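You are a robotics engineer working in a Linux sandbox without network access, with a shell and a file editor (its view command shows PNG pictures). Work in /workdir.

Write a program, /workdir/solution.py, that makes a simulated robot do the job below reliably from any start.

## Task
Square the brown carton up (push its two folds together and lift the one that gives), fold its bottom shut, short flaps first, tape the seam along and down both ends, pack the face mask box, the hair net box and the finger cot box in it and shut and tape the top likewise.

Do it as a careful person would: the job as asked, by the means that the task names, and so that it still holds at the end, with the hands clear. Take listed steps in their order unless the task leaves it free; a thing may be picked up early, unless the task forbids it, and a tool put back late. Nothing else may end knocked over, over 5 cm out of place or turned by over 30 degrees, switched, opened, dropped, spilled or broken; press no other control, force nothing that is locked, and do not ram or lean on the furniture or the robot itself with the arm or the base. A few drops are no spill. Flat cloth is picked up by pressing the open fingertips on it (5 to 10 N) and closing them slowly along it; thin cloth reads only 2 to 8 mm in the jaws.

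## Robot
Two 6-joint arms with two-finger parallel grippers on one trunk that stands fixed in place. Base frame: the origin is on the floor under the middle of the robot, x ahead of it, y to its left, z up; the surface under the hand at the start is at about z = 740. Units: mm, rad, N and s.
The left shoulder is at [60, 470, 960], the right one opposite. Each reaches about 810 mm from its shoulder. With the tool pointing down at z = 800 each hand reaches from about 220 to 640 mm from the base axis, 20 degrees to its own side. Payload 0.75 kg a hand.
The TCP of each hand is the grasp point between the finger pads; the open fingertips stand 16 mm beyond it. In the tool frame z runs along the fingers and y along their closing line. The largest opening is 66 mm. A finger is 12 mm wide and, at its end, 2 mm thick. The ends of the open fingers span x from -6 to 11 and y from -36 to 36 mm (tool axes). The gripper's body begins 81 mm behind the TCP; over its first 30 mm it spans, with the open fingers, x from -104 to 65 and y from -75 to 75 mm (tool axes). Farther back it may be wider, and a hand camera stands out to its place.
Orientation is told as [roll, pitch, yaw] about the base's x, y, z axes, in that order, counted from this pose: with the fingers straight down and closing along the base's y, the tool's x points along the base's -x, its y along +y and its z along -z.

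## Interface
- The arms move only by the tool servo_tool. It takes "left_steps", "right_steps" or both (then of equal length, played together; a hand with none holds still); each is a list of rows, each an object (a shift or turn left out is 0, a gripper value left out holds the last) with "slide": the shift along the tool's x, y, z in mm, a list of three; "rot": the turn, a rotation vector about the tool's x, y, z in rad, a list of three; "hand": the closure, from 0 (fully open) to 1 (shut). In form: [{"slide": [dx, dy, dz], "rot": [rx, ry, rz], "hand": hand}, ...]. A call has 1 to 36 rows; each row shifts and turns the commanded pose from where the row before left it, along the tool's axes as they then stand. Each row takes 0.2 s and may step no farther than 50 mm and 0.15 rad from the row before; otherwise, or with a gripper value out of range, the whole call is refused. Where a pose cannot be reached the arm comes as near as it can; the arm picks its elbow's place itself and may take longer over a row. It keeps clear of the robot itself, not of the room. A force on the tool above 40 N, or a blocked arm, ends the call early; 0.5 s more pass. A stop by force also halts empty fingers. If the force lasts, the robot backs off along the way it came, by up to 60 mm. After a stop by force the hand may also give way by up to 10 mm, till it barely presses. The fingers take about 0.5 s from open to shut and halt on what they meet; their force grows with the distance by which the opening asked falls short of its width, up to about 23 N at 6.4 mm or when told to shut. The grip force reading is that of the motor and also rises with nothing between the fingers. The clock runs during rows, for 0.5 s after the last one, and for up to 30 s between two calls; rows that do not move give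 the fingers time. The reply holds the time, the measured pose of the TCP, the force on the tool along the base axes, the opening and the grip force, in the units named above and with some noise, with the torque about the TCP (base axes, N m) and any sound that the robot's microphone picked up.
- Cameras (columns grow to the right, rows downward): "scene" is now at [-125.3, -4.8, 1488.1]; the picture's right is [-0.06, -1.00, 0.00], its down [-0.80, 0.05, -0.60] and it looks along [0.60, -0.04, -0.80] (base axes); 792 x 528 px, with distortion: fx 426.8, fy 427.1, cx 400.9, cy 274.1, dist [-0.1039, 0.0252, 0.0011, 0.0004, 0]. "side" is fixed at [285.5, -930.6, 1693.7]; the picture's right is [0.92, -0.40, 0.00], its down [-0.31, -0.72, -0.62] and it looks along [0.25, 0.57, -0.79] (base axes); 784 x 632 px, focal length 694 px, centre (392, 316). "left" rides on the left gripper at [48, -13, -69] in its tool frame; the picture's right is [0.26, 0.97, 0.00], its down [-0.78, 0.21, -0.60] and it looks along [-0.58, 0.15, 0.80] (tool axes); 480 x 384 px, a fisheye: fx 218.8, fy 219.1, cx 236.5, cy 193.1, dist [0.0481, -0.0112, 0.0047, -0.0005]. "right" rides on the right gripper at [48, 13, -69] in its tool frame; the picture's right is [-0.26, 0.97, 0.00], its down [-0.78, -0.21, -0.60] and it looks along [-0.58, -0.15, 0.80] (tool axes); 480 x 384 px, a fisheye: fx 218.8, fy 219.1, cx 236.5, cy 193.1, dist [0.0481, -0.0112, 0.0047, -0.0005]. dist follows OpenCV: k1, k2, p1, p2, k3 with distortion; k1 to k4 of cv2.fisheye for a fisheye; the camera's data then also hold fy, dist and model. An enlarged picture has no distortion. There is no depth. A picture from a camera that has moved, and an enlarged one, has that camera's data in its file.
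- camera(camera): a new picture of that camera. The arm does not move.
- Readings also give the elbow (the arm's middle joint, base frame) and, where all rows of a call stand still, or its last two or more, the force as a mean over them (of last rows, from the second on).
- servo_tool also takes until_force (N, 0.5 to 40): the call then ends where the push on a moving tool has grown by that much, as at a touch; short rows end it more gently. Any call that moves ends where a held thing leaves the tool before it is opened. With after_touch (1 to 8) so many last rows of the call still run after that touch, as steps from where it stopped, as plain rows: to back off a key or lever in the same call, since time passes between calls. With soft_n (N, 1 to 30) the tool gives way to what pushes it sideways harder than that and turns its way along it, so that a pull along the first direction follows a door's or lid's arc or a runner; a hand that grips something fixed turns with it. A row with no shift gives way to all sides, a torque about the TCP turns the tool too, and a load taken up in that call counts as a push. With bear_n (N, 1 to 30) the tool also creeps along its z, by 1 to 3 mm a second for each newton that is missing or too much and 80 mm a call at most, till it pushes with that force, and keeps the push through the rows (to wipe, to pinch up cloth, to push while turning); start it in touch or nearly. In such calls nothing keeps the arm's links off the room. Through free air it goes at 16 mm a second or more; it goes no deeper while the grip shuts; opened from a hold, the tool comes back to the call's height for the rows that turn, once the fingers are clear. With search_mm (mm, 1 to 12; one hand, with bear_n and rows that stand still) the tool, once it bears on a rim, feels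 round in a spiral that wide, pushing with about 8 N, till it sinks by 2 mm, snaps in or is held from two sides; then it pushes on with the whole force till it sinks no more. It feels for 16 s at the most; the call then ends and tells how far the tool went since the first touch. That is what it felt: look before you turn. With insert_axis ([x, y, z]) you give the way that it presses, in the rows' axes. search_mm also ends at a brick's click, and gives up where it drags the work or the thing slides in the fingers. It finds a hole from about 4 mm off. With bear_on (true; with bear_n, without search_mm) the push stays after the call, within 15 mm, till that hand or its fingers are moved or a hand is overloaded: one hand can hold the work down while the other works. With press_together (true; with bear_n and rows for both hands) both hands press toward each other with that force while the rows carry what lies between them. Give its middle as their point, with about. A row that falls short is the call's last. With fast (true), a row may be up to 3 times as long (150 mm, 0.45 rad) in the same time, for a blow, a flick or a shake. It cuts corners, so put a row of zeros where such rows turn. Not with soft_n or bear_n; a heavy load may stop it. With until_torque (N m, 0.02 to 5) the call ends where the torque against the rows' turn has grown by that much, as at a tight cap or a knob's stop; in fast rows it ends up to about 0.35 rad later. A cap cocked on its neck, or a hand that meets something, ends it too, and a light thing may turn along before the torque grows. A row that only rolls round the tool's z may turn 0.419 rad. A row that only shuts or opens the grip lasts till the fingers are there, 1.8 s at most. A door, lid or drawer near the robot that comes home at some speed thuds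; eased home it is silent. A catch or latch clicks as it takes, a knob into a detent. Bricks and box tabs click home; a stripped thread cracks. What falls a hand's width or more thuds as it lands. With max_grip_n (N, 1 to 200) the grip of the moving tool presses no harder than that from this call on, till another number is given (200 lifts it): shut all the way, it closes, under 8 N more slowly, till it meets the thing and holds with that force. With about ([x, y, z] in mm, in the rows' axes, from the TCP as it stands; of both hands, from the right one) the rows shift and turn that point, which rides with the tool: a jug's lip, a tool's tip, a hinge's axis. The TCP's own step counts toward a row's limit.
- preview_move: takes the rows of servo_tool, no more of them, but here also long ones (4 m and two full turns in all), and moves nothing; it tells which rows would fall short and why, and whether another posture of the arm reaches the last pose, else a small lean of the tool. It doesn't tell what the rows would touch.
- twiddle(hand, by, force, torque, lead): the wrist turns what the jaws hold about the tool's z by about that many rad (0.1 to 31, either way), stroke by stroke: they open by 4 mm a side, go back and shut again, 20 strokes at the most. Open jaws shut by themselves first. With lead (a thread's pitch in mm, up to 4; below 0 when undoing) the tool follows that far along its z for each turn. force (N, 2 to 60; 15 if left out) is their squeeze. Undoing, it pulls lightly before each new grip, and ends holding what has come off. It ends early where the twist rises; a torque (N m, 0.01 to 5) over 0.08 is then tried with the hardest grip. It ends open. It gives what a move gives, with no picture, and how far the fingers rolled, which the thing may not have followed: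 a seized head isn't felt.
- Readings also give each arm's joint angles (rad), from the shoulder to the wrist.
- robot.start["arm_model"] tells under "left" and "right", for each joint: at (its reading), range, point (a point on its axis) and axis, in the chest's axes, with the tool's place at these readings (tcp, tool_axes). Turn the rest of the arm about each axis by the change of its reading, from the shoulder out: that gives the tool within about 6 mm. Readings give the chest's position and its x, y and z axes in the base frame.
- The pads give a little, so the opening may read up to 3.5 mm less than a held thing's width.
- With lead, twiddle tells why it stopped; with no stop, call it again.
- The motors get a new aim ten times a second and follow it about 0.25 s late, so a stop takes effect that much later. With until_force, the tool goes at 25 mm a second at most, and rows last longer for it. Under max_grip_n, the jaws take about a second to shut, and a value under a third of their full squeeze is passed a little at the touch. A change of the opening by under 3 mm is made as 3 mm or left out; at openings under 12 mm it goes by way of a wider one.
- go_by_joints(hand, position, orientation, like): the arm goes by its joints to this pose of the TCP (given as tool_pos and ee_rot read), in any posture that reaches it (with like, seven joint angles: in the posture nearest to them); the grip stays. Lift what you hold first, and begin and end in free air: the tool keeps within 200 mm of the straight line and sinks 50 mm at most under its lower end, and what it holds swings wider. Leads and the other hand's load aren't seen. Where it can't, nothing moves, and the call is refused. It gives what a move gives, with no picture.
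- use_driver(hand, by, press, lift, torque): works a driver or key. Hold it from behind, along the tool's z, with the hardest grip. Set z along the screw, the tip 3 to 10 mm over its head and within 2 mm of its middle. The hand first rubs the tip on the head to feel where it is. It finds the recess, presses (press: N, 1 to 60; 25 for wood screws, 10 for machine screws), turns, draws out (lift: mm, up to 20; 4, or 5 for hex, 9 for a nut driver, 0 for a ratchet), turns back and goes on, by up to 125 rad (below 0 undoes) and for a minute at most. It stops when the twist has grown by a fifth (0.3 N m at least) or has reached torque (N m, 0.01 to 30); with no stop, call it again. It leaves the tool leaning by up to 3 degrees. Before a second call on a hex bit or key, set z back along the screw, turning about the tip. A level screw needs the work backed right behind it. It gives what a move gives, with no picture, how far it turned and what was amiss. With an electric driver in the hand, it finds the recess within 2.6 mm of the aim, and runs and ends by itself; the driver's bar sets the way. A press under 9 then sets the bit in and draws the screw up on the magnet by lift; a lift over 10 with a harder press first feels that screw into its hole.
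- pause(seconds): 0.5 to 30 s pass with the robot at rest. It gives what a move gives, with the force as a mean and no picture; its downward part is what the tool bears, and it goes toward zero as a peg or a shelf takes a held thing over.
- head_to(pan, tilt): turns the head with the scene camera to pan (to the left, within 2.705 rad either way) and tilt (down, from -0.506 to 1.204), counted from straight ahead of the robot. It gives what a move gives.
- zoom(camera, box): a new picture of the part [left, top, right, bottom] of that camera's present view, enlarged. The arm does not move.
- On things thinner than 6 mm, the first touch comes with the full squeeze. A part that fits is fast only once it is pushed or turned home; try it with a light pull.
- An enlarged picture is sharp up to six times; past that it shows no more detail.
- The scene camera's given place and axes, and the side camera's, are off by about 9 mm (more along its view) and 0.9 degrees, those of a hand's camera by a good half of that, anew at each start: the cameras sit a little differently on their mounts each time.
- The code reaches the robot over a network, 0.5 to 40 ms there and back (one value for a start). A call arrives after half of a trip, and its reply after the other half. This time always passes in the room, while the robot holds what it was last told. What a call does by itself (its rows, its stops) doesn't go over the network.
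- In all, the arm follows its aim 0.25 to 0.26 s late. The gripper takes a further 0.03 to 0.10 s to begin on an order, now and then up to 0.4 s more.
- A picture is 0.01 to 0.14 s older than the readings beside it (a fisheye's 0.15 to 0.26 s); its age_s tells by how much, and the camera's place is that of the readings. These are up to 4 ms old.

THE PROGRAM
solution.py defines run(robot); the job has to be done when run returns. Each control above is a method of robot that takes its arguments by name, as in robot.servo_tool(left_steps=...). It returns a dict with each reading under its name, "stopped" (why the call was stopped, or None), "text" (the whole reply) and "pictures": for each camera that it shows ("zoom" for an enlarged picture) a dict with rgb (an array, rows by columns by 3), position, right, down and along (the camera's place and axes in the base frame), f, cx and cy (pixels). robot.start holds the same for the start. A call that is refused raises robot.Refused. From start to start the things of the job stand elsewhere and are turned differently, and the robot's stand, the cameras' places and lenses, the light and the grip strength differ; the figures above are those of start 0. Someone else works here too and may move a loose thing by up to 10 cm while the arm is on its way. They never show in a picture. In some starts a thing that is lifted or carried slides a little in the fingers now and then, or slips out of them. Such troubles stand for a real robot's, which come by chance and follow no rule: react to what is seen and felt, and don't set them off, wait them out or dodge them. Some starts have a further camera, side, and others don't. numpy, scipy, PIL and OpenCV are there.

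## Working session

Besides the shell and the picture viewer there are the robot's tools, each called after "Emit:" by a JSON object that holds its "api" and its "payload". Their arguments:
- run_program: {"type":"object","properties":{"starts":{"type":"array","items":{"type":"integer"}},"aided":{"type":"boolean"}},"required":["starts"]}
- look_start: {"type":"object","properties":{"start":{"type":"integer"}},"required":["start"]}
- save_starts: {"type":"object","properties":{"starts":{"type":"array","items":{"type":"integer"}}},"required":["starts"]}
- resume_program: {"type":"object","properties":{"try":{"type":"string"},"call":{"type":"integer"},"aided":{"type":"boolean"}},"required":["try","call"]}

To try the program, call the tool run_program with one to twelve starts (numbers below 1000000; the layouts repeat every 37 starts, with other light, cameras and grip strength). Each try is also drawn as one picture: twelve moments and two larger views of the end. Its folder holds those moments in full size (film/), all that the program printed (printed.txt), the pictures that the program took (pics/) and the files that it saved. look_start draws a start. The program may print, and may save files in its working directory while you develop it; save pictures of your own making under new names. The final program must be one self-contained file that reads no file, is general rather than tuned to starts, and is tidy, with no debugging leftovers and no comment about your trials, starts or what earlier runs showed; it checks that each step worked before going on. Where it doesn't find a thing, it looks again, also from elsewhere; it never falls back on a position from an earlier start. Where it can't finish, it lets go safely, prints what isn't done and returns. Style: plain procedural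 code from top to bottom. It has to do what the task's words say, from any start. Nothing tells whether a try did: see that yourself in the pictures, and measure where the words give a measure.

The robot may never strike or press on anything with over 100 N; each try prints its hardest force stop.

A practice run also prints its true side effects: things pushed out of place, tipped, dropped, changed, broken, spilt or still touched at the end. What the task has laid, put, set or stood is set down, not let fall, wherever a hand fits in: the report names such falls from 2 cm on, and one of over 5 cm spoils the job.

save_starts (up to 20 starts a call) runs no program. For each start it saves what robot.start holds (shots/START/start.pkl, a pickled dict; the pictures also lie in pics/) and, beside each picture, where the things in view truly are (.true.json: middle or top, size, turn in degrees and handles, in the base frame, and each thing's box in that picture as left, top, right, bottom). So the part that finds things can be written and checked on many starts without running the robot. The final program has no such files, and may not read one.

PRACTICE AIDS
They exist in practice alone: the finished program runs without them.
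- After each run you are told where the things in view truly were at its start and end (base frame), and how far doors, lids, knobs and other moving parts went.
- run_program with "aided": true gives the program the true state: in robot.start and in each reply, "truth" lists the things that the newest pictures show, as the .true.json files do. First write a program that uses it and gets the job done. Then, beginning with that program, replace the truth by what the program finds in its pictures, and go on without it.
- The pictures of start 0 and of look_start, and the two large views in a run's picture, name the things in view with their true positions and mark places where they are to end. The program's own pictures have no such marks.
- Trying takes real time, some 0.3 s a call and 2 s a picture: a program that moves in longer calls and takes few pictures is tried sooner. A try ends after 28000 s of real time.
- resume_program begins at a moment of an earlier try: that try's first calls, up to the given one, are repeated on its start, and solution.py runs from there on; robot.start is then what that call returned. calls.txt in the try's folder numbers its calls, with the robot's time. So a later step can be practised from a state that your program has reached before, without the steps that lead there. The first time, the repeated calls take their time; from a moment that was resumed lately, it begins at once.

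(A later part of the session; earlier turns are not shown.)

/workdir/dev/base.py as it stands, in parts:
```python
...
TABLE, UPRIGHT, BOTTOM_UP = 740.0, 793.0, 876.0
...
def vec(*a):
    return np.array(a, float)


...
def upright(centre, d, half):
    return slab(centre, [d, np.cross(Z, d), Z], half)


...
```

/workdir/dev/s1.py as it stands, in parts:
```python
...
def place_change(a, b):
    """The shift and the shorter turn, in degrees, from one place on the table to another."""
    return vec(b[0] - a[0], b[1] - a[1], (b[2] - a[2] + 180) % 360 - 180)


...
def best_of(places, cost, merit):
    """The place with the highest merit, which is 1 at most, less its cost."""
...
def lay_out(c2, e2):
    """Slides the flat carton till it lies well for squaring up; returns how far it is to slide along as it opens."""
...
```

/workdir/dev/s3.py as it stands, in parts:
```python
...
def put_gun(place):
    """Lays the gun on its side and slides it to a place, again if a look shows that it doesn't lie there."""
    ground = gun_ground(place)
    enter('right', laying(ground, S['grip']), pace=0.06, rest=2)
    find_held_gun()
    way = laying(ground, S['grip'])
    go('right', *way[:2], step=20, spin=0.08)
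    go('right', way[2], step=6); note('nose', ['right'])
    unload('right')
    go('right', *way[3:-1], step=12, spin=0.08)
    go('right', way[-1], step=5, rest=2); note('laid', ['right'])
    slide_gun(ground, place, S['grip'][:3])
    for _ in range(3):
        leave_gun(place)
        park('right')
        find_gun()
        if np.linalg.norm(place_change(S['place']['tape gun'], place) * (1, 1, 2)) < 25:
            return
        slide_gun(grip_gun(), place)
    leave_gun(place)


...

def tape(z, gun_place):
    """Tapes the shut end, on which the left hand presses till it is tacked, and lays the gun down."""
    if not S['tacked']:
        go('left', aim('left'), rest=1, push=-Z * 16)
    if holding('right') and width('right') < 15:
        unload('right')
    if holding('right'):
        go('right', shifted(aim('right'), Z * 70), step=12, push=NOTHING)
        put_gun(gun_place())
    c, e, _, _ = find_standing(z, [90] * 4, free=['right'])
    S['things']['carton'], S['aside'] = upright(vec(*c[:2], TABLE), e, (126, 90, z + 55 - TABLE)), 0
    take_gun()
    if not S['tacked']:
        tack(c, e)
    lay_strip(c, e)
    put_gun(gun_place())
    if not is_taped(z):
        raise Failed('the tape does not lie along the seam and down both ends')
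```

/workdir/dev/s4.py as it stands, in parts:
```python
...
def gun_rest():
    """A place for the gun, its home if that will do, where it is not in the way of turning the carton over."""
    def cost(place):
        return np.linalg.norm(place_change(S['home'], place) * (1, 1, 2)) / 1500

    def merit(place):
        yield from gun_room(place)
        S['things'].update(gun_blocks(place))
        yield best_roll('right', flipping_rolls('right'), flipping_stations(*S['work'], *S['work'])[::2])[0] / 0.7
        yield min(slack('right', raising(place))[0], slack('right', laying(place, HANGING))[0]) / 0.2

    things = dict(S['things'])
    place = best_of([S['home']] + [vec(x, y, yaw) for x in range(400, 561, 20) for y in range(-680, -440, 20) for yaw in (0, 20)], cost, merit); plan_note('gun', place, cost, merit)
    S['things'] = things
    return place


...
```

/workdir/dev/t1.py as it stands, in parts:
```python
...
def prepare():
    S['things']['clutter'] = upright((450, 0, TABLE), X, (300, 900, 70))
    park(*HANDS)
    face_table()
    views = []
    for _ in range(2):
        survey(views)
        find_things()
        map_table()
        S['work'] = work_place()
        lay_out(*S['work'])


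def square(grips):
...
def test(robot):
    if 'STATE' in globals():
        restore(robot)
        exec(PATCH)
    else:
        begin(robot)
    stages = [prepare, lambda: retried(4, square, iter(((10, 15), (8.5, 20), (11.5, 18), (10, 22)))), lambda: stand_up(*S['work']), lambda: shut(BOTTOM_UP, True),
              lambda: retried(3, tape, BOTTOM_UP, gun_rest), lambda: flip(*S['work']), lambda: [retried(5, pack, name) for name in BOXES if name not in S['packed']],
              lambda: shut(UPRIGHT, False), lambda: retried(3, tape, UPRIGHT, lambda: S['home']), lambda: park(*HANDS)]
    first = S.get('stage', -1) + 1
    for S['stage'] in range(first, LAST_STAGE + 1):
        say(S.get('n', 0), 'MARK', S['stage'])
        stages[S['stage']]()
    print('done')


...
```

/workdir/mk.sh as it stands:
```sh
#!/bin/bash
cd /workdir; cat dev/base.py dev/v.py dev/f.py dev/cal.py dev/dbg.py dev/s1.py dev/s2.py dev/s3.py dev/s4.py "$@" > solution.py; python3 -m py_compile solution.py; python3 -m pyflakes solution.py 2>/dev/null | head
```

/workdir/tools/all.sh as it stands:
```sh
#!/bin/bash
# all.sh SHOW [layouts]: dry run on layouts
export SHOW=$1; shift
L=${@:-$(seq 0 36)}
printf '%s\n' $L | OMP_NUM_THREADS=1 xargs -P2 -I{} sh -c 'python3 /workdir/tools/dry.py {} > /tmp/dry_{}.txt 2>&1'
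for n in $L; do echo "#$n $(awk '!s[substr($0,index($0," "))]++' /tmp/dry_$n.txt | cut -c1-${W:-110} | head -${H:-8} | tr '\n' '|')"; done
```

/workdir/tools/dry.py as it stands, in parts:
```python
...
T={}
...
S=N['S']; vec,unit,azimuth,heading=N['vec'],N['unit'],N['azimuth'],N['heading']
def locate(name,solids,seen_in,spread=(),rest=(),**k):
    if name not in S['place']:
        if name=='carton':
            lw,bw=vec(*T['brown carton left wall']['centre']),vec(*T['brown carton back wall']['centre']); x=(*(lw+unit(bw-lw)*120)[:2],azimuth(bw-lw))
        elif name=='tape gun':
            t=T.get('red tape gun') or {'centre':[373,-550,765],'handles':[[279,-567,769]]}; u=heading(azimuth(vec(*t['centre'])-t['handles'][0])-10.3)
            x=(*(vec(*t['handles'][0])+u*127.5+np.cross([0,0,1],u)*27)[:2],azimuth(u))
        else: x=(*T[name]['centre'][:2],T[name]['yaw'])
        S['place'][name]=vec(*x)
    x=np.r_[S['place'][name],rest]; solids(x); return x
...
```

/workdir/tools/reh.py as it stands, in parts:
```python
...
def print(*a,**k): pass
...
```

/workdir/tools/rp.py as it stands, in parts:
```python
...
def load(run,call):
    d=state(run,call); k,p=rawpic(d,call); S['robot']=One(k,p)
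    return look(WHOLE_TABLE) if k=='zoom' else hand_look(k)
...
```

```bash
cd /workdir && python3 - <<'EOF'
def sub(f, a, b, n=1):
    s=open(f).read(); assert s.count(a)>=1, (f,a); open(f,'w').write(s.replace(a,b) if n==0 else s.replace(a,b,n))
sub('dev/s3.py',"put_gun(gun_place())","put_gun(S[rest])",0)
sub('dev/s3.py',"def tape(z, gun_place):","def tape(z, rest):")
sub('dev/s4.py',"place_change(S['home'], place)","place_change(S['place']['tape gun'], place)")
sub('dev/s4.py',"best_of([S['home']] +","best_of([S['place']['tape gun']] +")
sub('dev/s4.py',"its home if that will do","its present one if that will do")
sub('dev/s4.py',"    things = dict(S['things'])\n","    things = dict(S['things'])\n    S['things']['carton'] = upright(S['work'][0] + Z * BOTTOM_UP, S['work'][1], (126, 90, 137))\n")
sub('dev/t1.py',"BOTTOM_UP, gun_rest)","BOTTOM_UP, 'rest')")
sub('dev/t1.py',"UPRIGHT, lambda: S['home'])","UPRIGHT, 'home')")
sub('dev/t1.py',"        lay_out(*S['work'])\n","        lay_out(*S['work'])\n    S['rest'] = gun_rest()\n")
sub('tools/dry.py',"            t=T.get('red tape gun') or {'centre':[373,-550,765],'handles':[[279,-567,769]]}; u=","            t=T.get('red tape gun') or {'centre':[373,-550,765],'handles':[[279,-567,769]]}\n            if 'red tape gun' not in T and lay in (0,12,25): S['place'][name]=vec(*{0:(459,-488,0),12:(553,-559,25),25:(371,-448,11)}[lay]); return S['place'][name]\n            u=")
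EOF
./mk.sh dev/t1.py; time W=75 H=7 tools/all.sh 'FAILED,AGAIN,PLAN gr' | sed 's/PLAN ground/G/g; s/\[1 1 1 1\]//g; s/\[1. 1. 1. 1.\]//g; s/ calls.*//; s/[0-9]* G \[[^]]*\] cost0.00 |//g'
```

```text
#0 DRY call 40 left jump [ 0.83  0.85  1.49  1.37  0.29 -0.1 ] [0.84 0.81 1.48|147 G [459 -488 15] cost0.07 |dry ok 451
#1 158 G [412 -585 -33] cost0.07 |246 AGAIN the right hand cannot reach [466. 17. 840.]|FAILED the right hand cannot reach [466. 17. 840.]|dry ok 246
#2 dry ok 421
#3 134 G [377 -463 25] cost0.06 |dry ok 440
#4 dry ok 431
#5 DRY call 36 l rail box|dry ok 427
#6 145 G [458 -575 4] cost0.07 |dry ok 450
#7 dry ok 439
#8 128 G [470 -480 16] cost0.07 |dry ok 434
#9 dry ok 436
#10 DRY call 48 l rail box|DRY call 49 l rail box|DRY call 50 l rail box|DRY call 52 l rail box|DRY call 260 r finger box|DRY call 391 l rail box|
#11 dry ok 432
#12 DRY call 221 r bracket table 742|DRY call 417 l rail box|148 G [523 -559 25] cost0.06 |dry ok 458
#13 dry ok 438
#14 dry ok 427
#15 dry ok 423
#16 dry ok 432
#17 DRY call 246 r finger box|dry ok 419
#18 DRY call 259 l finger box|DRY call 260 l finger box|DRY call 426 right jump [-0.08 -0.01  1.91  0.67  0.26 -0.76] [-0.09 -0.02 |147 G [482 -460 7] cost0.00 [1. 1. 1. 0.9]|dry ok 441
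#19 DRY call 8 l finger table 723|DRY call 9 l finger table 721|DRY call 10 l finger table 721|137 G [437 -540 0] cost0.06 |dry ok 447
#20 dry ok 438
#21 DRY call 296 l finger box|DRY call 296 l cam table 741|DRY call 297 l cam table 741|dry ok 448
#22 dry ok 429
#23 dry ok 442
#24 dry ok 445
#25 164 G [401 -448 26] cost0.10 |dry ok 470
#26 DRY call 22 left jump [0.95 0.89 1.38 1.13 0.23 0.22] [0.96 0.86 1.36 0.67 |128 G [429 -496 -25] cost0.07 |dry ok 432
#27 dry ok 447
#28 dry ok 422
#29 dry ok 434
#30 dry ok 430
#31 DRY call 8 l finger table 725|DRY call 9 l finger table 723|DRY call 10 l finger table 723|dry ok 444
#32 DRY call 436 right jump [-0.34 -0.19  2.12  0.8   0.26 -0.9 ] [-0.35 -0.2  |144 G [415 -546 -6] cost0.06 |dry ok 452
#33 136 G [527 -590 0] cost0.06 |dry ok 441
#34 DRY call 38 l rail box|dry ok 439
#35 dry ok 442
#36 DRY call 277 l finger box|dry ok 430
real	3m45.782s
user	7m21.814s
sys	0m1.751s
```

```bash
cd /workdir && W=150 H=14 tools/all.sh 'FAILED,grips' 1 21 10 17 | tr '|' '\n' | grep -v DRY; python3 - <<'EOF'
import json,glob
for lay in range(37):
    T={}
    for g in glob.glob(f'/workdir/shots/{lay}/pics/*.true.json'):
        for t in json.load(open(g))['things']: T[t['name']]=t
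    print(lay,[(round(T[n]['centre'][0]),round(T[n]['centre'][1])) for n in ('face mask box','hair net box','finger cot box') if n in T],round(T['hair net box']['yaw']),end='; ')
EOF
```

```text
#1 grips [-9. -0. -9. -0.1 -0.1 0. -0.3 0.2]
FAILED the right hand cannot reach [466. 17. 840.]
dry ok 246 calls 474 s

grips [-9. -9. 0.2 0.3 0.2 0.3 0.3 0.3]
grips [-9. -9. 0.3 -9. 0.3 -9. 0.3 -0.1]
grips [-9. -9. -0.4 -9. -0.4 -9. -0.4 -9. ]
dry ok 448 calls 862 s

grips [-1.2 0.3 0.2 -9. 0.2 -9. 0.3 -9. ]
grips [0.3 -0. 0.3 -9. 0.3 -9. 0.4 -9. ]
grips [-9. -9. 0.8 -9. 0.9 -9. 0.8 -9. ]
dry ok 431 calls 834 s

grips [0.3 -0.2 -1.2 -9. -0.9 -9. -0.7 -9. ]
grips [-9. 0.3 0.3 -9. 0.3 -9. 0.4 -9. ]
grips [-9. -9. 1. -9. 1. -0.1 1. 0.3]
dry ok 419 calls 819 s

0 [(514, 204), (429, 228), (346, 251)] -106; 1 [(482, 40), (411, 92), (342, 143)] -126; 2 [(611, 201), (526, 223), (443, 243)] -104; 3 [(300, 184), (384, 213), (465, 241)] 109; 4 [(609, 122), (521, 127), (435, 132)] -93; 5 [(392, 54), (480, 58), (566, 62)] 93; 6 [(350, 175), (431, 139), (509, 104)] 66; 7 [(533, 77), (447, 94), (363, 110)] -101; 8 [(572, 128), (484, 133), (398, 138)] -93; 9 [(252, 187), (340, 183), (426, 179)] 87; 10 [(378, 15), (465, 22), (551, 29)] 95; 11 [(528, 151), (440, 151), (354, 151)] -90; 12 [(462, 65), (544, 95), (625, 125)] 110; 13 [(474, 146), (387, 162), (303, 178)] -100; 14 [(375, 132), (460, 156), (542, 180)] 106; 15 [(566, 208), (478, 209), (392, 211)] -91; 16 [(472, 68), (387, 93), (305, 117)] -106; 17 [(463, -45), (458, 43), (453, 129)] -177; 18 [(378, 185), (465, 177), (551, 168)] 84; 19 [(640, 147), (566, 99), (494, 53)] -57; 20 [(383, 160), (471, 169), (557, 178)] 96; 21 [(477, 184), (564, 178), (650, 173)] 86; 22 [(490, 151), (406, 176), (324, 201)] -107; 23 [(408, 92), (496, 90), (582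, 89)] 89; 24 [(452, 124), (536, 151), (618, 176)] 107; 25 [(268, 247), (354, 261), (439, 276)] 99; 26 [(426, 102), (513, 108), (599, 115)] 94; 27 [(321, 186), (402, 151), (480, 116)] 66; 28 [(440, 201), (528, 201), (614, 200)] 90; 29 [(245, 227), (333, 229), (419, 230)] 91; 30 [(477, 194), (553, 238), (628, 281)] 120; 31 [(520, 105), (435, 84), (351, 64)] -76; 32 [(532, 84), (445, 96), (360, 108)] -98; 33 [(591, 75), (503, 75), (417, 75)] -90; 34 [(592, 65), (504, 59), (419, 54)] -86; 35 [(287, 335), (288, 247), (289, 161)] 1; 36 [(399, 149), (484, 126), (567, 104)] 75; 
```

```bash
cd /workdir; ls; wc -l dev/*.py; cat mk.sh
```

```text
__pycache__
dev
mk.sh
pics
runs
shots
solution.py
start0
tools
view
    93 dev/aid.py
   510 dev/base.py
   225 dev/base_v1.py
   299 dev/base_v2.py
    60 dev/c1.py
    63 dev/cal.py
    37 dev/cam_old.py
   233 dev/dbg.py
   125 dev/dbg_v2.py
    20 dev/e1.py
    36 dev/e10.py
    60 dev/e11.py
    42 dev/e12.py
    35 dev/e13.py
    27 dev/e14.py
    23 dev/e15.py
    35 dev/e16.py
    26 dev/e17.py
    42 dev/e18.py
    25 dev/e19.py
    33 dev/e2.py
    33 dev/e20.py
    48 dev/e21.py
    37 dev/e22.py
    44 dev/e23.py
    19 dev/e24.py
    33 dev/e25.py
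    19 dev/e26.py
    14 dev/e27.py
    16 dev/e28.py
    18 dev/e29.py
    25 dev/e3.py
    59 dev/e30.py
    27 dev/e4.py
    22 dev/e5.py
    20 dev/e6.py
    18 dev/e7.py
    22 dev/e8.py
    38 dev/e9.py
   207 dev/f.py
   121 dev/fit0.py
    34 dev/gun0.py
   316 dev/s1.py
   133 dev/s1_old.py
   115 dev/s2.py
   270 dev/s3.py
   196 dev/s4.py
    56 dev/t1.py
    23 dev/t2.py
   205 dev/v.py
   174 dev/v_area.py
  4411 total
#!/bin/bash
cd /workdir; cat dev/base.py dev/v.py dev/f.py dev/cal.py dev/dbg.py dev/s1.py dev/s2.py dev/s3.py dev/s4.py "$@" > solution.py; python3 -m py_compile solution.py; python3 -m pyflakes solution.py 2>/dev/null | head
```

```bash
cd /workdir; cat dev/base.py
```

```text
import math
import numpy as np
import cv2
from scipy.spatial.transform import Rotation
from scipy.optimize import least_squares
from scipy.sparse.csgraph import shortest_path

S = {}
HANDS = ('left', 'right')
SIDE = {'left': 1.0, 'right': -1.0}
DOWN = np.diag([-1.0, 1.0, -1.0])
X, Y, Z = np.eye(3)
NOTHING = np.zeros(3)
TABLE, UPRIGHT, BOTTOM_UP = 740.0, 793.0, 876.0
LIMITS = np.array([[-3.054, 3.054], [-1.815, 1.221], [0.035, 2.82], [-3.054, 3.054], [-1.832, 2.199], [-3.054, 3.054]])
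GIVE = np.array([0.0, 2.6, 3.0, 12.0, 11.0, 12.0]) / 1000
SOFT = np.array([11.5, 3.5, 5.0, 12.0, 10.0, 20.0]) / 1000
DRAG = np.array([1.5, 6.0, 5.0, 1.5, 1.5, 3.0]) / 1000


class Failed(Exception):
    pass


# ---------------------------------------------------------------- geometry

def vec(*a):
    return np.array(a, float)


def cos(deg):
    return math.cos(math.radians(deg))


def sin(deg):
    return math.sin(math.radians(deg))


def heading(deg):
    return vec(cos(deg), sin(deg), 0)


def azimuth(v):
    return math.degrees(math.atan2(v[1], v[0]))


def unit(v):
    v = np.asarray(v, float)
    return v / np.linalg.norm(v)


def rotm(v):
    return cv2.Rodrigues(np.asarray(v, float))[0]


def rotv(R):
    return Rotation.from_matrix(R).as_rotvec()


def turn(axis, deg):
    return rotm(unit(axis) * math.radians(deg))


def frame(z, y=None, x=None):
    """Tool axes with the fingers along z, and y or x as near to the given direction as can be."""
    z = unit(z)
    x = unit(np.cross(y, z)) if y is not None else unit(x - z * np.dot(x, z))
    return np.column_stack([x, np.cross(z, x), z])


def lean(n, deg):
    """Tool axes leaning back toward the level direction n, with the jaws closing across it and the camera below."""
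    return frame(-n * sin(deg) - Z * cos(deg), x=n * cos(deg) - Z * sin(deg))


def shifted(pose, d):
    return pose[0] + d, pose[1]


def backed(pose, mm):
    return shifted(pose, -pose[1][:, 2] * mm)


def homeward(hand, p):
    """The level direction from p to a shoulder."""
    return unit(vec(60 - p[0], 470 * SIDE[hand] - p[1], 0))


def reaching(hand, p, deg):
    """The pose with the fingertips at p and the hand leaning back toward its shoulder."""
    return tip(p, lean(homeward(hand, p), deg))


def in_line(hand, p, y):
    """The pose with the fingertips at p, closing along y, and in the arm's upright plane, so that the forearm need not roll."""
    at = p, None
    for _ in range(2):
        z = np.cross(y, np.cross(Z, homeward(hand, at[0])))
        at = tip(p, frame(-z * np.sign(z[2]), y=y))
    return at


def slab(centre, axes, half):
    """A block: its middle, its three axes as rows and its half sizes."""
    return np.asarray(centre, float), np.asarray(axes, float), np.asarray(half, float)


def upright(centre, d, half):
    return slab(centre, [d, np.cross(Z, d), Z], half)


def between(a, b, t):
    return a[0] + (b[0] - a[0]) * t, a[1] @ rotm(rotv(a[1].T @ b[1]) * t)


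def rows_needed(a, b, step, spin):
    return max(1, math.ceil(max(np.linalg.norm(b[0] - a[0]) / step, np.linalg.norm(rotv(a[1].T @ b[1])) / spin) - 1e-6))


def tip(p, R, off=(2.5, 0, 16)):
    """The pose that puts a point of the tool, by default the fingertips' middle, at p."""
    return np.asarray(p, float) - R @ np.array(off, float), R


# ---------------------------------------------------------------- the arms' kinematics

def arm_points(hand, q):
    """Shoulder, elbow, wrist, TCP, tool axes and joint axes for six joint angles."""
    s = -SIDE[hand]
    shoulder = vec(60, 470 * SIDE[hand], 960)
    upper = rotm(Z * s * q[0]) @ rotm(Y * q[1])
    elbow = shoulder + upper @ vec(59.55, 0, 300)
    fore = upper @ rotm(Y * (q[2] - math.pi / 2))
    wrist = elbow + fore[:, 0] * 300
    bent = fore @ rotm(X * s * q[3]) @ rotm(Y * q[4])
    R = bent @ rotm(X * s * q[5])
    tool = np.column_stack([-R[:, 2], R[:, 1], R[:, 0]])
    axes = np.array([Z * s, upper[:, 1], upper[:, 1], fore[:, 0] * s, bent[:, 1], bent[:, 0] * s])
    return shoulder, elbow, wrist, wrist + 199.8 * tool[:, 2], tool, axes


def tool_at(hand, q):
    return arm_points(hand, q)[3:5]


def arm_joints(hand, p, R, like=None):
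    """Joint angles for a pose, with the elbow up and the wrist nearest to like; None if out of reach."""
    s = -SIDE[hand]
    w = p - 199.8 * R[:, 2] - vec(60, 470 * SIDE[hand], 960)
    az, r = math.atan2(w[1], w[0]), math.hypot(w[0], w[1])
    d, a = np.linalg.norm(w), 305.85
    if not 60 < d < a + 300:
        return None
    q1 = math.atan2(r, w[2]) - math.acos((a * a + d * d - 300 ** 2) / (2 * a * d)) - 0.19595
    q2 = math.pi - math.acos((a * a + 300 ** 2 - d * d) / (2 * a * 300)) + 0.19595
    M = (rotm(Z * az) @ rotm(Y * (q1 + q2 - math.pi / 2))).T @ np.column_stack([R[:, 2], R[:, 1], -R[:, 0]])
    q4 = math.acos(np.clip(M[0, 0], -1, 1))
    both = [vec(s * az, q1, q2, s * math.atan2(k * M[1, 0], -k * M[2, 0]), k * q4, s * math.atan2(k * M[0, 1], k * M[0, 2])) for k in (1, -1)]
    q = both[0] if like is None else min(both, key=lambda q: np.abs(q - like).sum())
    if like is not None and q4 < 0.03 and abs(like[4]) < 1:
        q[3:] = like[3], q[4] * math.cos(q[3] - like[3]), like[5] + (q[3] + q[5] - like[3] - like[5] + math.pi) % (2 * math.pi) - math.pi
    return q


def margin(q):
    """How far, in rad, the joints are from their limits and the arm from its full stretch."""
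    return -9.0 if q is None else min((q - LIMITS[:, 0]).min(), (LIMITS[:, 1] - q).min(), q[2] - 0.25)


def in_reach(hand, pose):
    """The pose, leant toward the shoulder about the tool's working point, by 15 degrees at most, if the arm needs that to get there."""
    p, R = pose
    point = p + R @ S['point'][hand]
    for _ in range(50):
        q = arm_joints(hand, p, R)
        if q is not None and q[2] > 0.48 and q[1] < 1.16:
            break
        M = turn(np.cross(p - 199.8 * R[:, 2] - point, vec(60, 470 * SIDE[hand], 960) - point), 0.3)
        p, R = point + M @ (p - point), M @ R
    return p, R


def easy(hand, pose):
    """The joint angles for a pose with the least twist in the wrist."""
    both = [arm_joints(hand, *in_reach(hand, pose), vec(0, 0, 0, 0, k * 9, 0)) for k in (1, -1)]
    if both[0] is None:
        raise Failed('the %s hand cannot reach %s' % (hand, np.round(pose[0])))
    return min(both, key=lambda q: abs(q[3]) + abs(q[5]) + 9 * (margin(q) < 0))


def slack(hand, poses):
    """The least margin along a row of poses, also from a straight wrist, and the joint angles, for the better wrist posture."""
    best, poses = (-9.0, []), [in_reach(hand, pose) for pose in poses]
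    for k in (9, -9):
        way = [vec(0, 0, 0, 0, k, 0)]
        for pose in poses:
            way.append(arm_joints(hand, *pose, way[-1]))
            if way[-1] is None:
                return best
        way = np.unwrap(way[1:], axis=0)
        bend = way[:, 4] * np.exp(1j * way[:, 3])
        least = min(*map(margin, way), np.abs(np.linspace(bend, np.r_[bend[1:], bend[-1]], 9)).min())
        if least > best[0]:
            best = (least, way)
    return best


def sag(hand, q):
    """How far the soft joints give under the weight of the arm and its load."""
    shoulder, elbow, wrist, p, R, axes = arm_points(hand, q)
    mass, centre = S['load'][hand]
    weights = [(0.8, shoulder * 0.3 + elbow * 0.7, 1), (0.73, elbow * 0.45 + wrist * 0.55, 2), (0.12, wrist + R[:, 2] * 45, 4),
               (0.6, p + R @ vec(-10, 0, -100), 5), (mass, p + R @ centre, 5)]
    torque = np.zeros(6)
    for m, c, last in weights:
        arms = c - np.array([shoulder, shoulder, elbow, wrist, wrist, wrist])
        torque[:last + 1] += (m * 0.00981 * (arms[:, 0] * axes[:, 1] - arms[:, 1] * axes[:, 0]))[:last + 1]
    return GIVE * torque


def strain(hand, q, push):
    """How far beyond its place the arm must be aimed for the fingertips to push with a force."""
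    shoulder, elbow, wrist, p, R, axes = arm_points(hand, q)
    arms = p + R @ S['point'][hand] - np.array([shoulder, shoulder, elbow, wrist, wrist, wrist])
    return SOFT * (np.cross(arms, push) * axes).sum(1) / 1000


# ---------------------------------------------------------------- readings and motion

def take(reply):
    if 'left_tool_pos' in reply:
        S['last'] = reply
    S['heard'] += reply.get('heard', '').split(', ')
    log_reply(reply)
    return reply


def read_pose(hand):
    r = S['last']
    return np.array(r[hand + '_tool_pos'], float), Rotation.from_euler('xyz', r[hand + '_ee_rot']).as_matrix() @ DOWN


def joints(hand):
    """The true joint angles: the readings with their calibrated offsets."""
    return np.delete(np.array(S['last'][hand + '_joint angles'], float), 2) + S['bias'][hand]


def pose(hand):
    return tool_at(hand, joints(hand))


def force(hand):
    return np.array(S['last'][hand + '_wrist_force'], float)


def width(hand):
    return S['last'][hand + '_grip_width']


def aim(hand):
    return tool_at(hand, S['q'][hand])


def resync(*hands):
    """Takes the arms' present places as their aims, as the servo does after a stop."""
    for h in hands:
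        S['q'][h], S['sent'][h], S['lead'][h], S['push'][h] = joints(h), read_pose(h), np.zeros(6), np.zeros(3)


def begin(robot):
    S.update(robot=robot, last=robot.start, heard=[], things=dict(FIXED), loose=set(HANDS), scene=np.zeros(6), fallen=set())
    for key in ('q', 'sent', 'lead', 'push', 'bias', 'mount', 'load', 'point', 'held', 'white', 'place', 'size', 'packed'):
        S[key] = {}
    for h in HANDS:
        S['bias'][h], S['mount'][h] = np.zeros(6), np.zeros(6)
        unload(h)
        resync(h)


def holding(hand):
    return len(S['held'][hand]) > 0


def unload(hand):
    S['load'][hand], S['point'][hand], S['held'][hand] = (0.0, np.zeros(3)), Z * 16, np.zeros((0, 4))


def jump(hand, q):
    """Goes by the joints to true joint angles, which also ties the servo's aim to ours."""
    order = q - S['bias'][hand] - sag(hand, q)
    p, R = tool_at(hand, order)
    rpy = Rotation.from_matrix(R @ DOWN).as_euler('xyz')
    try:
        reply = take(S['robot'].go_by_joints(hand=hand, position=p.tolist(), orientation=rpy.tolist(), like=np.insert(order, 2, 0).tolist()))
    except S['robot'].Refused as why:
        raise Failed('a move was refused: %s' % why)
    resync(*HANDS if reply['stopped'] else [hand])
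    if reply['stopped']:
        raise Failed('a move was stopped: ' + reply['stopped'])
    S['q'][hand], S['sent'][hand], S['loose'] = arm_joints(hand, *tool_at(hand, q), joints(hand)), (p, R), S['loose'] - {hand}


def drive(ways, grip=None, push=None, **options):
    """Plays equally long lists of true joint angles, allowing for offsets, sag and friction."""
    orders = {}
    for h, way in ways.items():
        orders[h] = [S['sent'][h]]
        pushes = np.linspace(S['push'][h], (push or {}).get(h, S['push'][h]), len(way) + 1)[1:]
        for q, S['push'][h] in zip(way, pushes):
            change = q - S['q'][h]
            limit = np.maximum(DRAG, np.abs(S['lead'][h]) - 0.2 * np.abs(change).max())
            S['lead'][h], S['q'][h] = np.clip(S['lead'][h] + 2 * change, -limit, limit), q
            orders[h].append(tool_at(h, q - S['bias'][h] - sag(h, q) + strain(h, q, S['push'][h]) + S['lead'][h]))
    rows = {h: [] for h in ways}
    for k in range(len(next(iter(ways.values())))):
        n = max(rows_needed(o[k], o[k + 1], 49, 0.148) for o in orders.values())
        for h, o in orders.items():
            for i in range(n):
                (p, R), (p2, R2) = between(o[k], o[k + 1], i / n), between(o[k], o[k + 1], (i + 1) / n)
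                rows[h].append({'slide': (R.T @ (p2 - p)).tolist(), 'rot': rotv(R.T @ R2).tolist()})
    for h in ways:
        S['sent'][h] = orders[h][-1]
        if grip and h in grip:
            rows[h][0]['hand'] = float(np.clip(1 - grip[h] / 66, 0, 1))
    total = len(next(iter(rows.values())))
    size = math.ceil(total / math.ceil(total / 36))
    for first in range(0, total, size):
        reply = take(S['robot'].servo_tool(**{h + '_steps': r[first:first + size] for h, r in rows.items()}, **options))
        if reply['stopped']:
            resync(*HANDS)
            raise Failed('a move was stopped: ' + reply['stopped'])
        S['loose'] |= {h for h in ways if h + ' hand out of reach' in reply['text']}
    for h in ways:
        if rows_needed(read_pose(h), S['sent'][h], 110, 0.4) > 1:
            resync(h)
            S['loose'].add(h)
            raise Failed('the %s arm fell short' % h)
        if abs(joints(h)[3] - S['q'][h][3]) > 1.6:
            S['q'][h] = arm_joints(h, *aim(h), joints(h))


def move(left=None, right=None, step=35, spin=0.13, rest=0, **options):
    """Takes the hands along straight lines through lists of poses (p, R), in step with each other."""
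    goals = {h: [in_reach(h, p) for p in w] for h, w in (('left', left), ('right', right)) if w is not None}
    at = {h: aim(h) for h in goals}
    ways = {h: [S['q'][h]] for h in goals}
    for k in range(max(len(w) for w in goals.values())):
        to = {h: w[min(k, len(w) - 1)] for h, w in goals.items()}
        n = max(rows_needed(at[h], to[h], step, spin) for h in goals)
        for h in goals:
            for i in range(n):
                q = arm_joints(h, *between(at[h], to[h], (i + 1) / n), ways[h][-1])
                if margin(q) < 0 or abs(q[5] - ways[h][-1][5]) > 4:
                    raise Failed('the %s hand cannot reach %s' % (h, np.round(to[h][0])) + ' %s %s' % (ways[h][-1].round(2), q))
                ways[h].append(q)
        at = to
    drive({h: w[1:] + w[-1:] * rest for h, w in ways.items()}, **options)


def go(hand, *poses, grip=None, push=None, **options):
    move(**{hand: poses}, grip=None if grip is None else {hand: grip}, push=None if push is None else {hand: push}, **options)


def glide(left=None, right=None, pace=0.09, rest=0, **options):
    """Takes the arms along straight lines in joint space through lists of joint angles."""
    goals = {h: list(w) for h, w in (('left', left), ('right', right)) if w is not None}
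    ways = {h: [S['q'][h]] for h in goals}
    for k in range(max(len(w) for w in goals.values())):
        legs = {h: (ways[h][-1], w[min(k, len(w) - 1)]) for h, w in goals.items()}
        n = max(1, math.ceil(max(np.abs((b - a) * vec(1, 1, 1, 0.7, 0.8, 0.7)).max() for a, b in legs.values()) / pace))
        for h, (a, b) in legs.items():
            ways[h] += [a + (b - a) * (i + 1) / n for i in range(n)]
    drive({h: w[1:] + w[-1:] * rest for h, w in ways.items()}, **options)


def jaws(hand, opening, **options):
    drive({hand: [S['q'][hand]]}, grip={hand: opening}, **options)


def settle(*hands, within=1.5):
    """Nudges free hands till they rest where they are aimed."""
    for _ in range(4):
        off = [h for h in hands if np.linalg.norm(pose(h)[0] - aim(h)[0]) > within]
        if not off:
            return
        for h in off:
            S['lead'][h] = np.clip(S['lead'][h] + np.clip(arm_joints(h, *aim(h), joints(h)) - joints(h), -0.02, 0.02) * 0.9, -0.035, 0.035)
        drive({h: [S['q'][h]] * 2 for h in off})


# ---------------------------------------------------------------- free ways

FIXED = {'table': upright((500, 0, TABLE - 100), X, (900, 1500, 100)), 'stand': upright((-100, 0, 700), X, (245, 700, 165)),
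         'mast': upright((-200, 0, 1200), X, (150, 90, 500)), 'back': upright((900, -300, 800), X, (190, 700, 170))}
FINGER = vec((2.5, 1, 11, 6), (2.5, 5, -4, 10), (2, 11, -30, 19), (2, 6, -58, 24))
GRIPPER = vec(*[(0, y, -93, 21) for y in (-57, -20, 20, 57)], (-52, 0, -120, 27), (-90, 0, -120, 27), (46, -13, -86, 21), (46, 13, -86, 21),
              (0, 0, -135, 35), (0, 0, -170, 35), *[(x, y, -88, 11) for x in (-12, 12) for y in (-67, 67)])


def balls(hand, q, opening=None, held=True):
    """Rows of x, y, z and radius that cover an arm, its gripper and what it holds."""
    shoulder, elbow, wrist, p, R, _ = arm_points(hand, q)
    finger = FINGER + vec(0, (width(hand) if opening is None else opening) / 2, 0, 0)
    tool = np.vstack([finger, finger * vec(1, -1, 1, 1), GRIPPER, S['held'][hand][:None if held else 0]])
    tool[:, :3] = p + tool[:, :3] @ R.T
    fore = np.linspace(np.r_[wrist, 36], np.r_[elbow, 45], 7)
    return np.vstack([tool, fore, np.linspace(np.r_[shoulder * 0.4 + elbow * 0.6, 50], np.r_[shoulder - Z * 10, 65], 3)])


def gap_to(B, blocks):
    """The least distance between balls and blocks."""
    C, A, H = (np.array(v) for v in zip(*blocks))
    out = np.abs(np.einsum('mij,nmj->nmi', A, B[:, None, :3] - C)) - H
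    return (np.linalg.norm(np.maximum(out, 0), axis=2) + np.minimum(out.max(2), 0) - B[:, 3:]).min()


def gap_between(A, B):
    return (np.linalg.norm(A[:, None, :3] - B[:, :3], axis=2) - A[:, 3:] - B[:, 3]).min()


def clearance(B, there):
    """How far an arm's balls are from the things, from the other arm's balls, and its hand from its own shoulder."""
    return min(gap_to(B[:-2], list(S['things'].values())), gap_between(B, there), gap_between(B[:-10], B[-3:]))


def ease(hand, poses, opening=60, ignore=('carton', 'table')):
    """How comfortably an arm passes through poses, from 0 (at a joint's limit, or touching something) to 1; and its first joint angles."""
    least, way = slack(hand, poses)
    if least < 0:
        return least, None
    B = np.array([balls(hand, q, opening)[:-3] for q in way])
    gap = gap_to(np.vstack(B), [block for name, block in S['things'].items() if name not in ignore])
    return min(1, least / 0.2, (gap + 4) / 24, (B[:, 8:, 2] - B[:, 8:, 3] - TABLE).min() / 15), way[0]


def free_way(hand, goal):
    """Joint angles through which the arm gets to its goal clear of the things and of the other arm."""
    other = HANDS[hand == 'left']
    there, rng = balls(other, S['q'][other]), np.random.default_rng(0)
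    ends = [S['q'][hand], goal]
    end_balls = [balls(hand, q) for q in ends]
    end_gaps = [clearance(B, there) for B in end_balls]

    def free(q):
        B = balls(hand, q)
        return clearance(B, there) > min([30] + [g - 3 + 0.15 * np.abs(B - E).max() for g, E in zip(end_gaps, end_balls)])

    nodes = list(ends)
    for q in ends:
        for back, up in ((60, 0), (0, 60), (120, 30), (60, 120), (0, 200), (140, 140)):
            nodes.append(arm_joints(hand, *shifted(backed(tool_at(hand, q), back), Z * up), q))
    for spread in (0, 0.25, 0.5, 0.8):
        nodes += [ends[0] + (goal - ends[0]) * rng.random() + (rng.normal(0, 1, 6) - vec(0, 1, 0, 0, 0, 0)) * spread for _ in range(40 * bool(spread))]
        nodes = ends + [q for q in nodes[2:] if margin(q) > 0 and free(q)]
        cost = np.linalg.norm((np.array(nodes)[:, None] - nodes) * vec(1, 1, 1, 0.5, 0.6, 0.4), axis=2) + 0.15
        passed = set()
        for _ in range(300):
            before = shortest_path(cost, indices=0, return_predecessors=True)[1]
            if before[1] < 0:
                break
            way = [1]
            while way[0]:
                way.insert(0, before[way[0]])
            for i, j in set(zip(way, way[1:])) - passed:
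                between_them = np.linspace(nodes[i], nodes[j], int(np.abs(nodes[i] - nodes[j]).max() / 0.04) + 3)[1:-1]
                if not all(free(q) for q in rng.permutation(between_them)):
                    cost[i, j] = cost[j, i] = 0
                    break
                passed.add((i, j))
            else:
                return [nodes[i] for i in way[1:]]
    raise Failed('no free way for the %s arm' % hand)


def travel(hand, to, grip=None, pace=0.1, rest=0):
    """Takes a hand through free air to a pose or to joint angles. The stretch where the wrist is straight is left to the joints."""
    def along(way, rest=0):
        glide(**{hand: way}, pace=pace, rest=rest, grip=None if grip is None else {hand: grip}, push={hand: NOTHING})

    goal, way = easy(hand, to) if isinstance(to, tuple) else to, []
    if hand in S['loose']:
        jump(hand, joints(hand))
    nodes = [S['q'][hand]] + free_way(hand, goal)
    for a, b in zip(nodes, nodes[1:]):
        straight = [q for q in np.linspace(a, b, 60) if abs(q[4]) < 0.2]
        if straight:
            along(way + straight[:1])
            for q in np.linspace(straight[0], straight[-1], int(np.abs(straight[-1] - straight[0]).max() / 0.7) + 2)[1:]:
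                jump(hand, q)
            way = []
        way.append(b)
    along(way, rest)
    if np.abs(joints(hand) - goal).max() > 0.25 or hand in S['loose']:
        jump(hand, goal)


def enter(hand, poses, **options):
    """Takes a hand to the first of some poses, in the posture from which it best gets through the others."""
    least, way = slack(hand, poses)
    if least < 0:
        raise Failed('the %s hand cannot reach %s' % (hand, np.round(poses[0][0])))
    travel(hand, way[0], **options)


def park(*hands):
    """Takes hands to the side, out of the scene camera's view."""
    for h in hands:
        goal = easy(h, reaching(h, vec(340, 560 * SIDE[h], 1060), 0))
        if np.abs(goal - S['q'][h]).max() > 0.15:
            travel(h, goal, pace=0.12)
```

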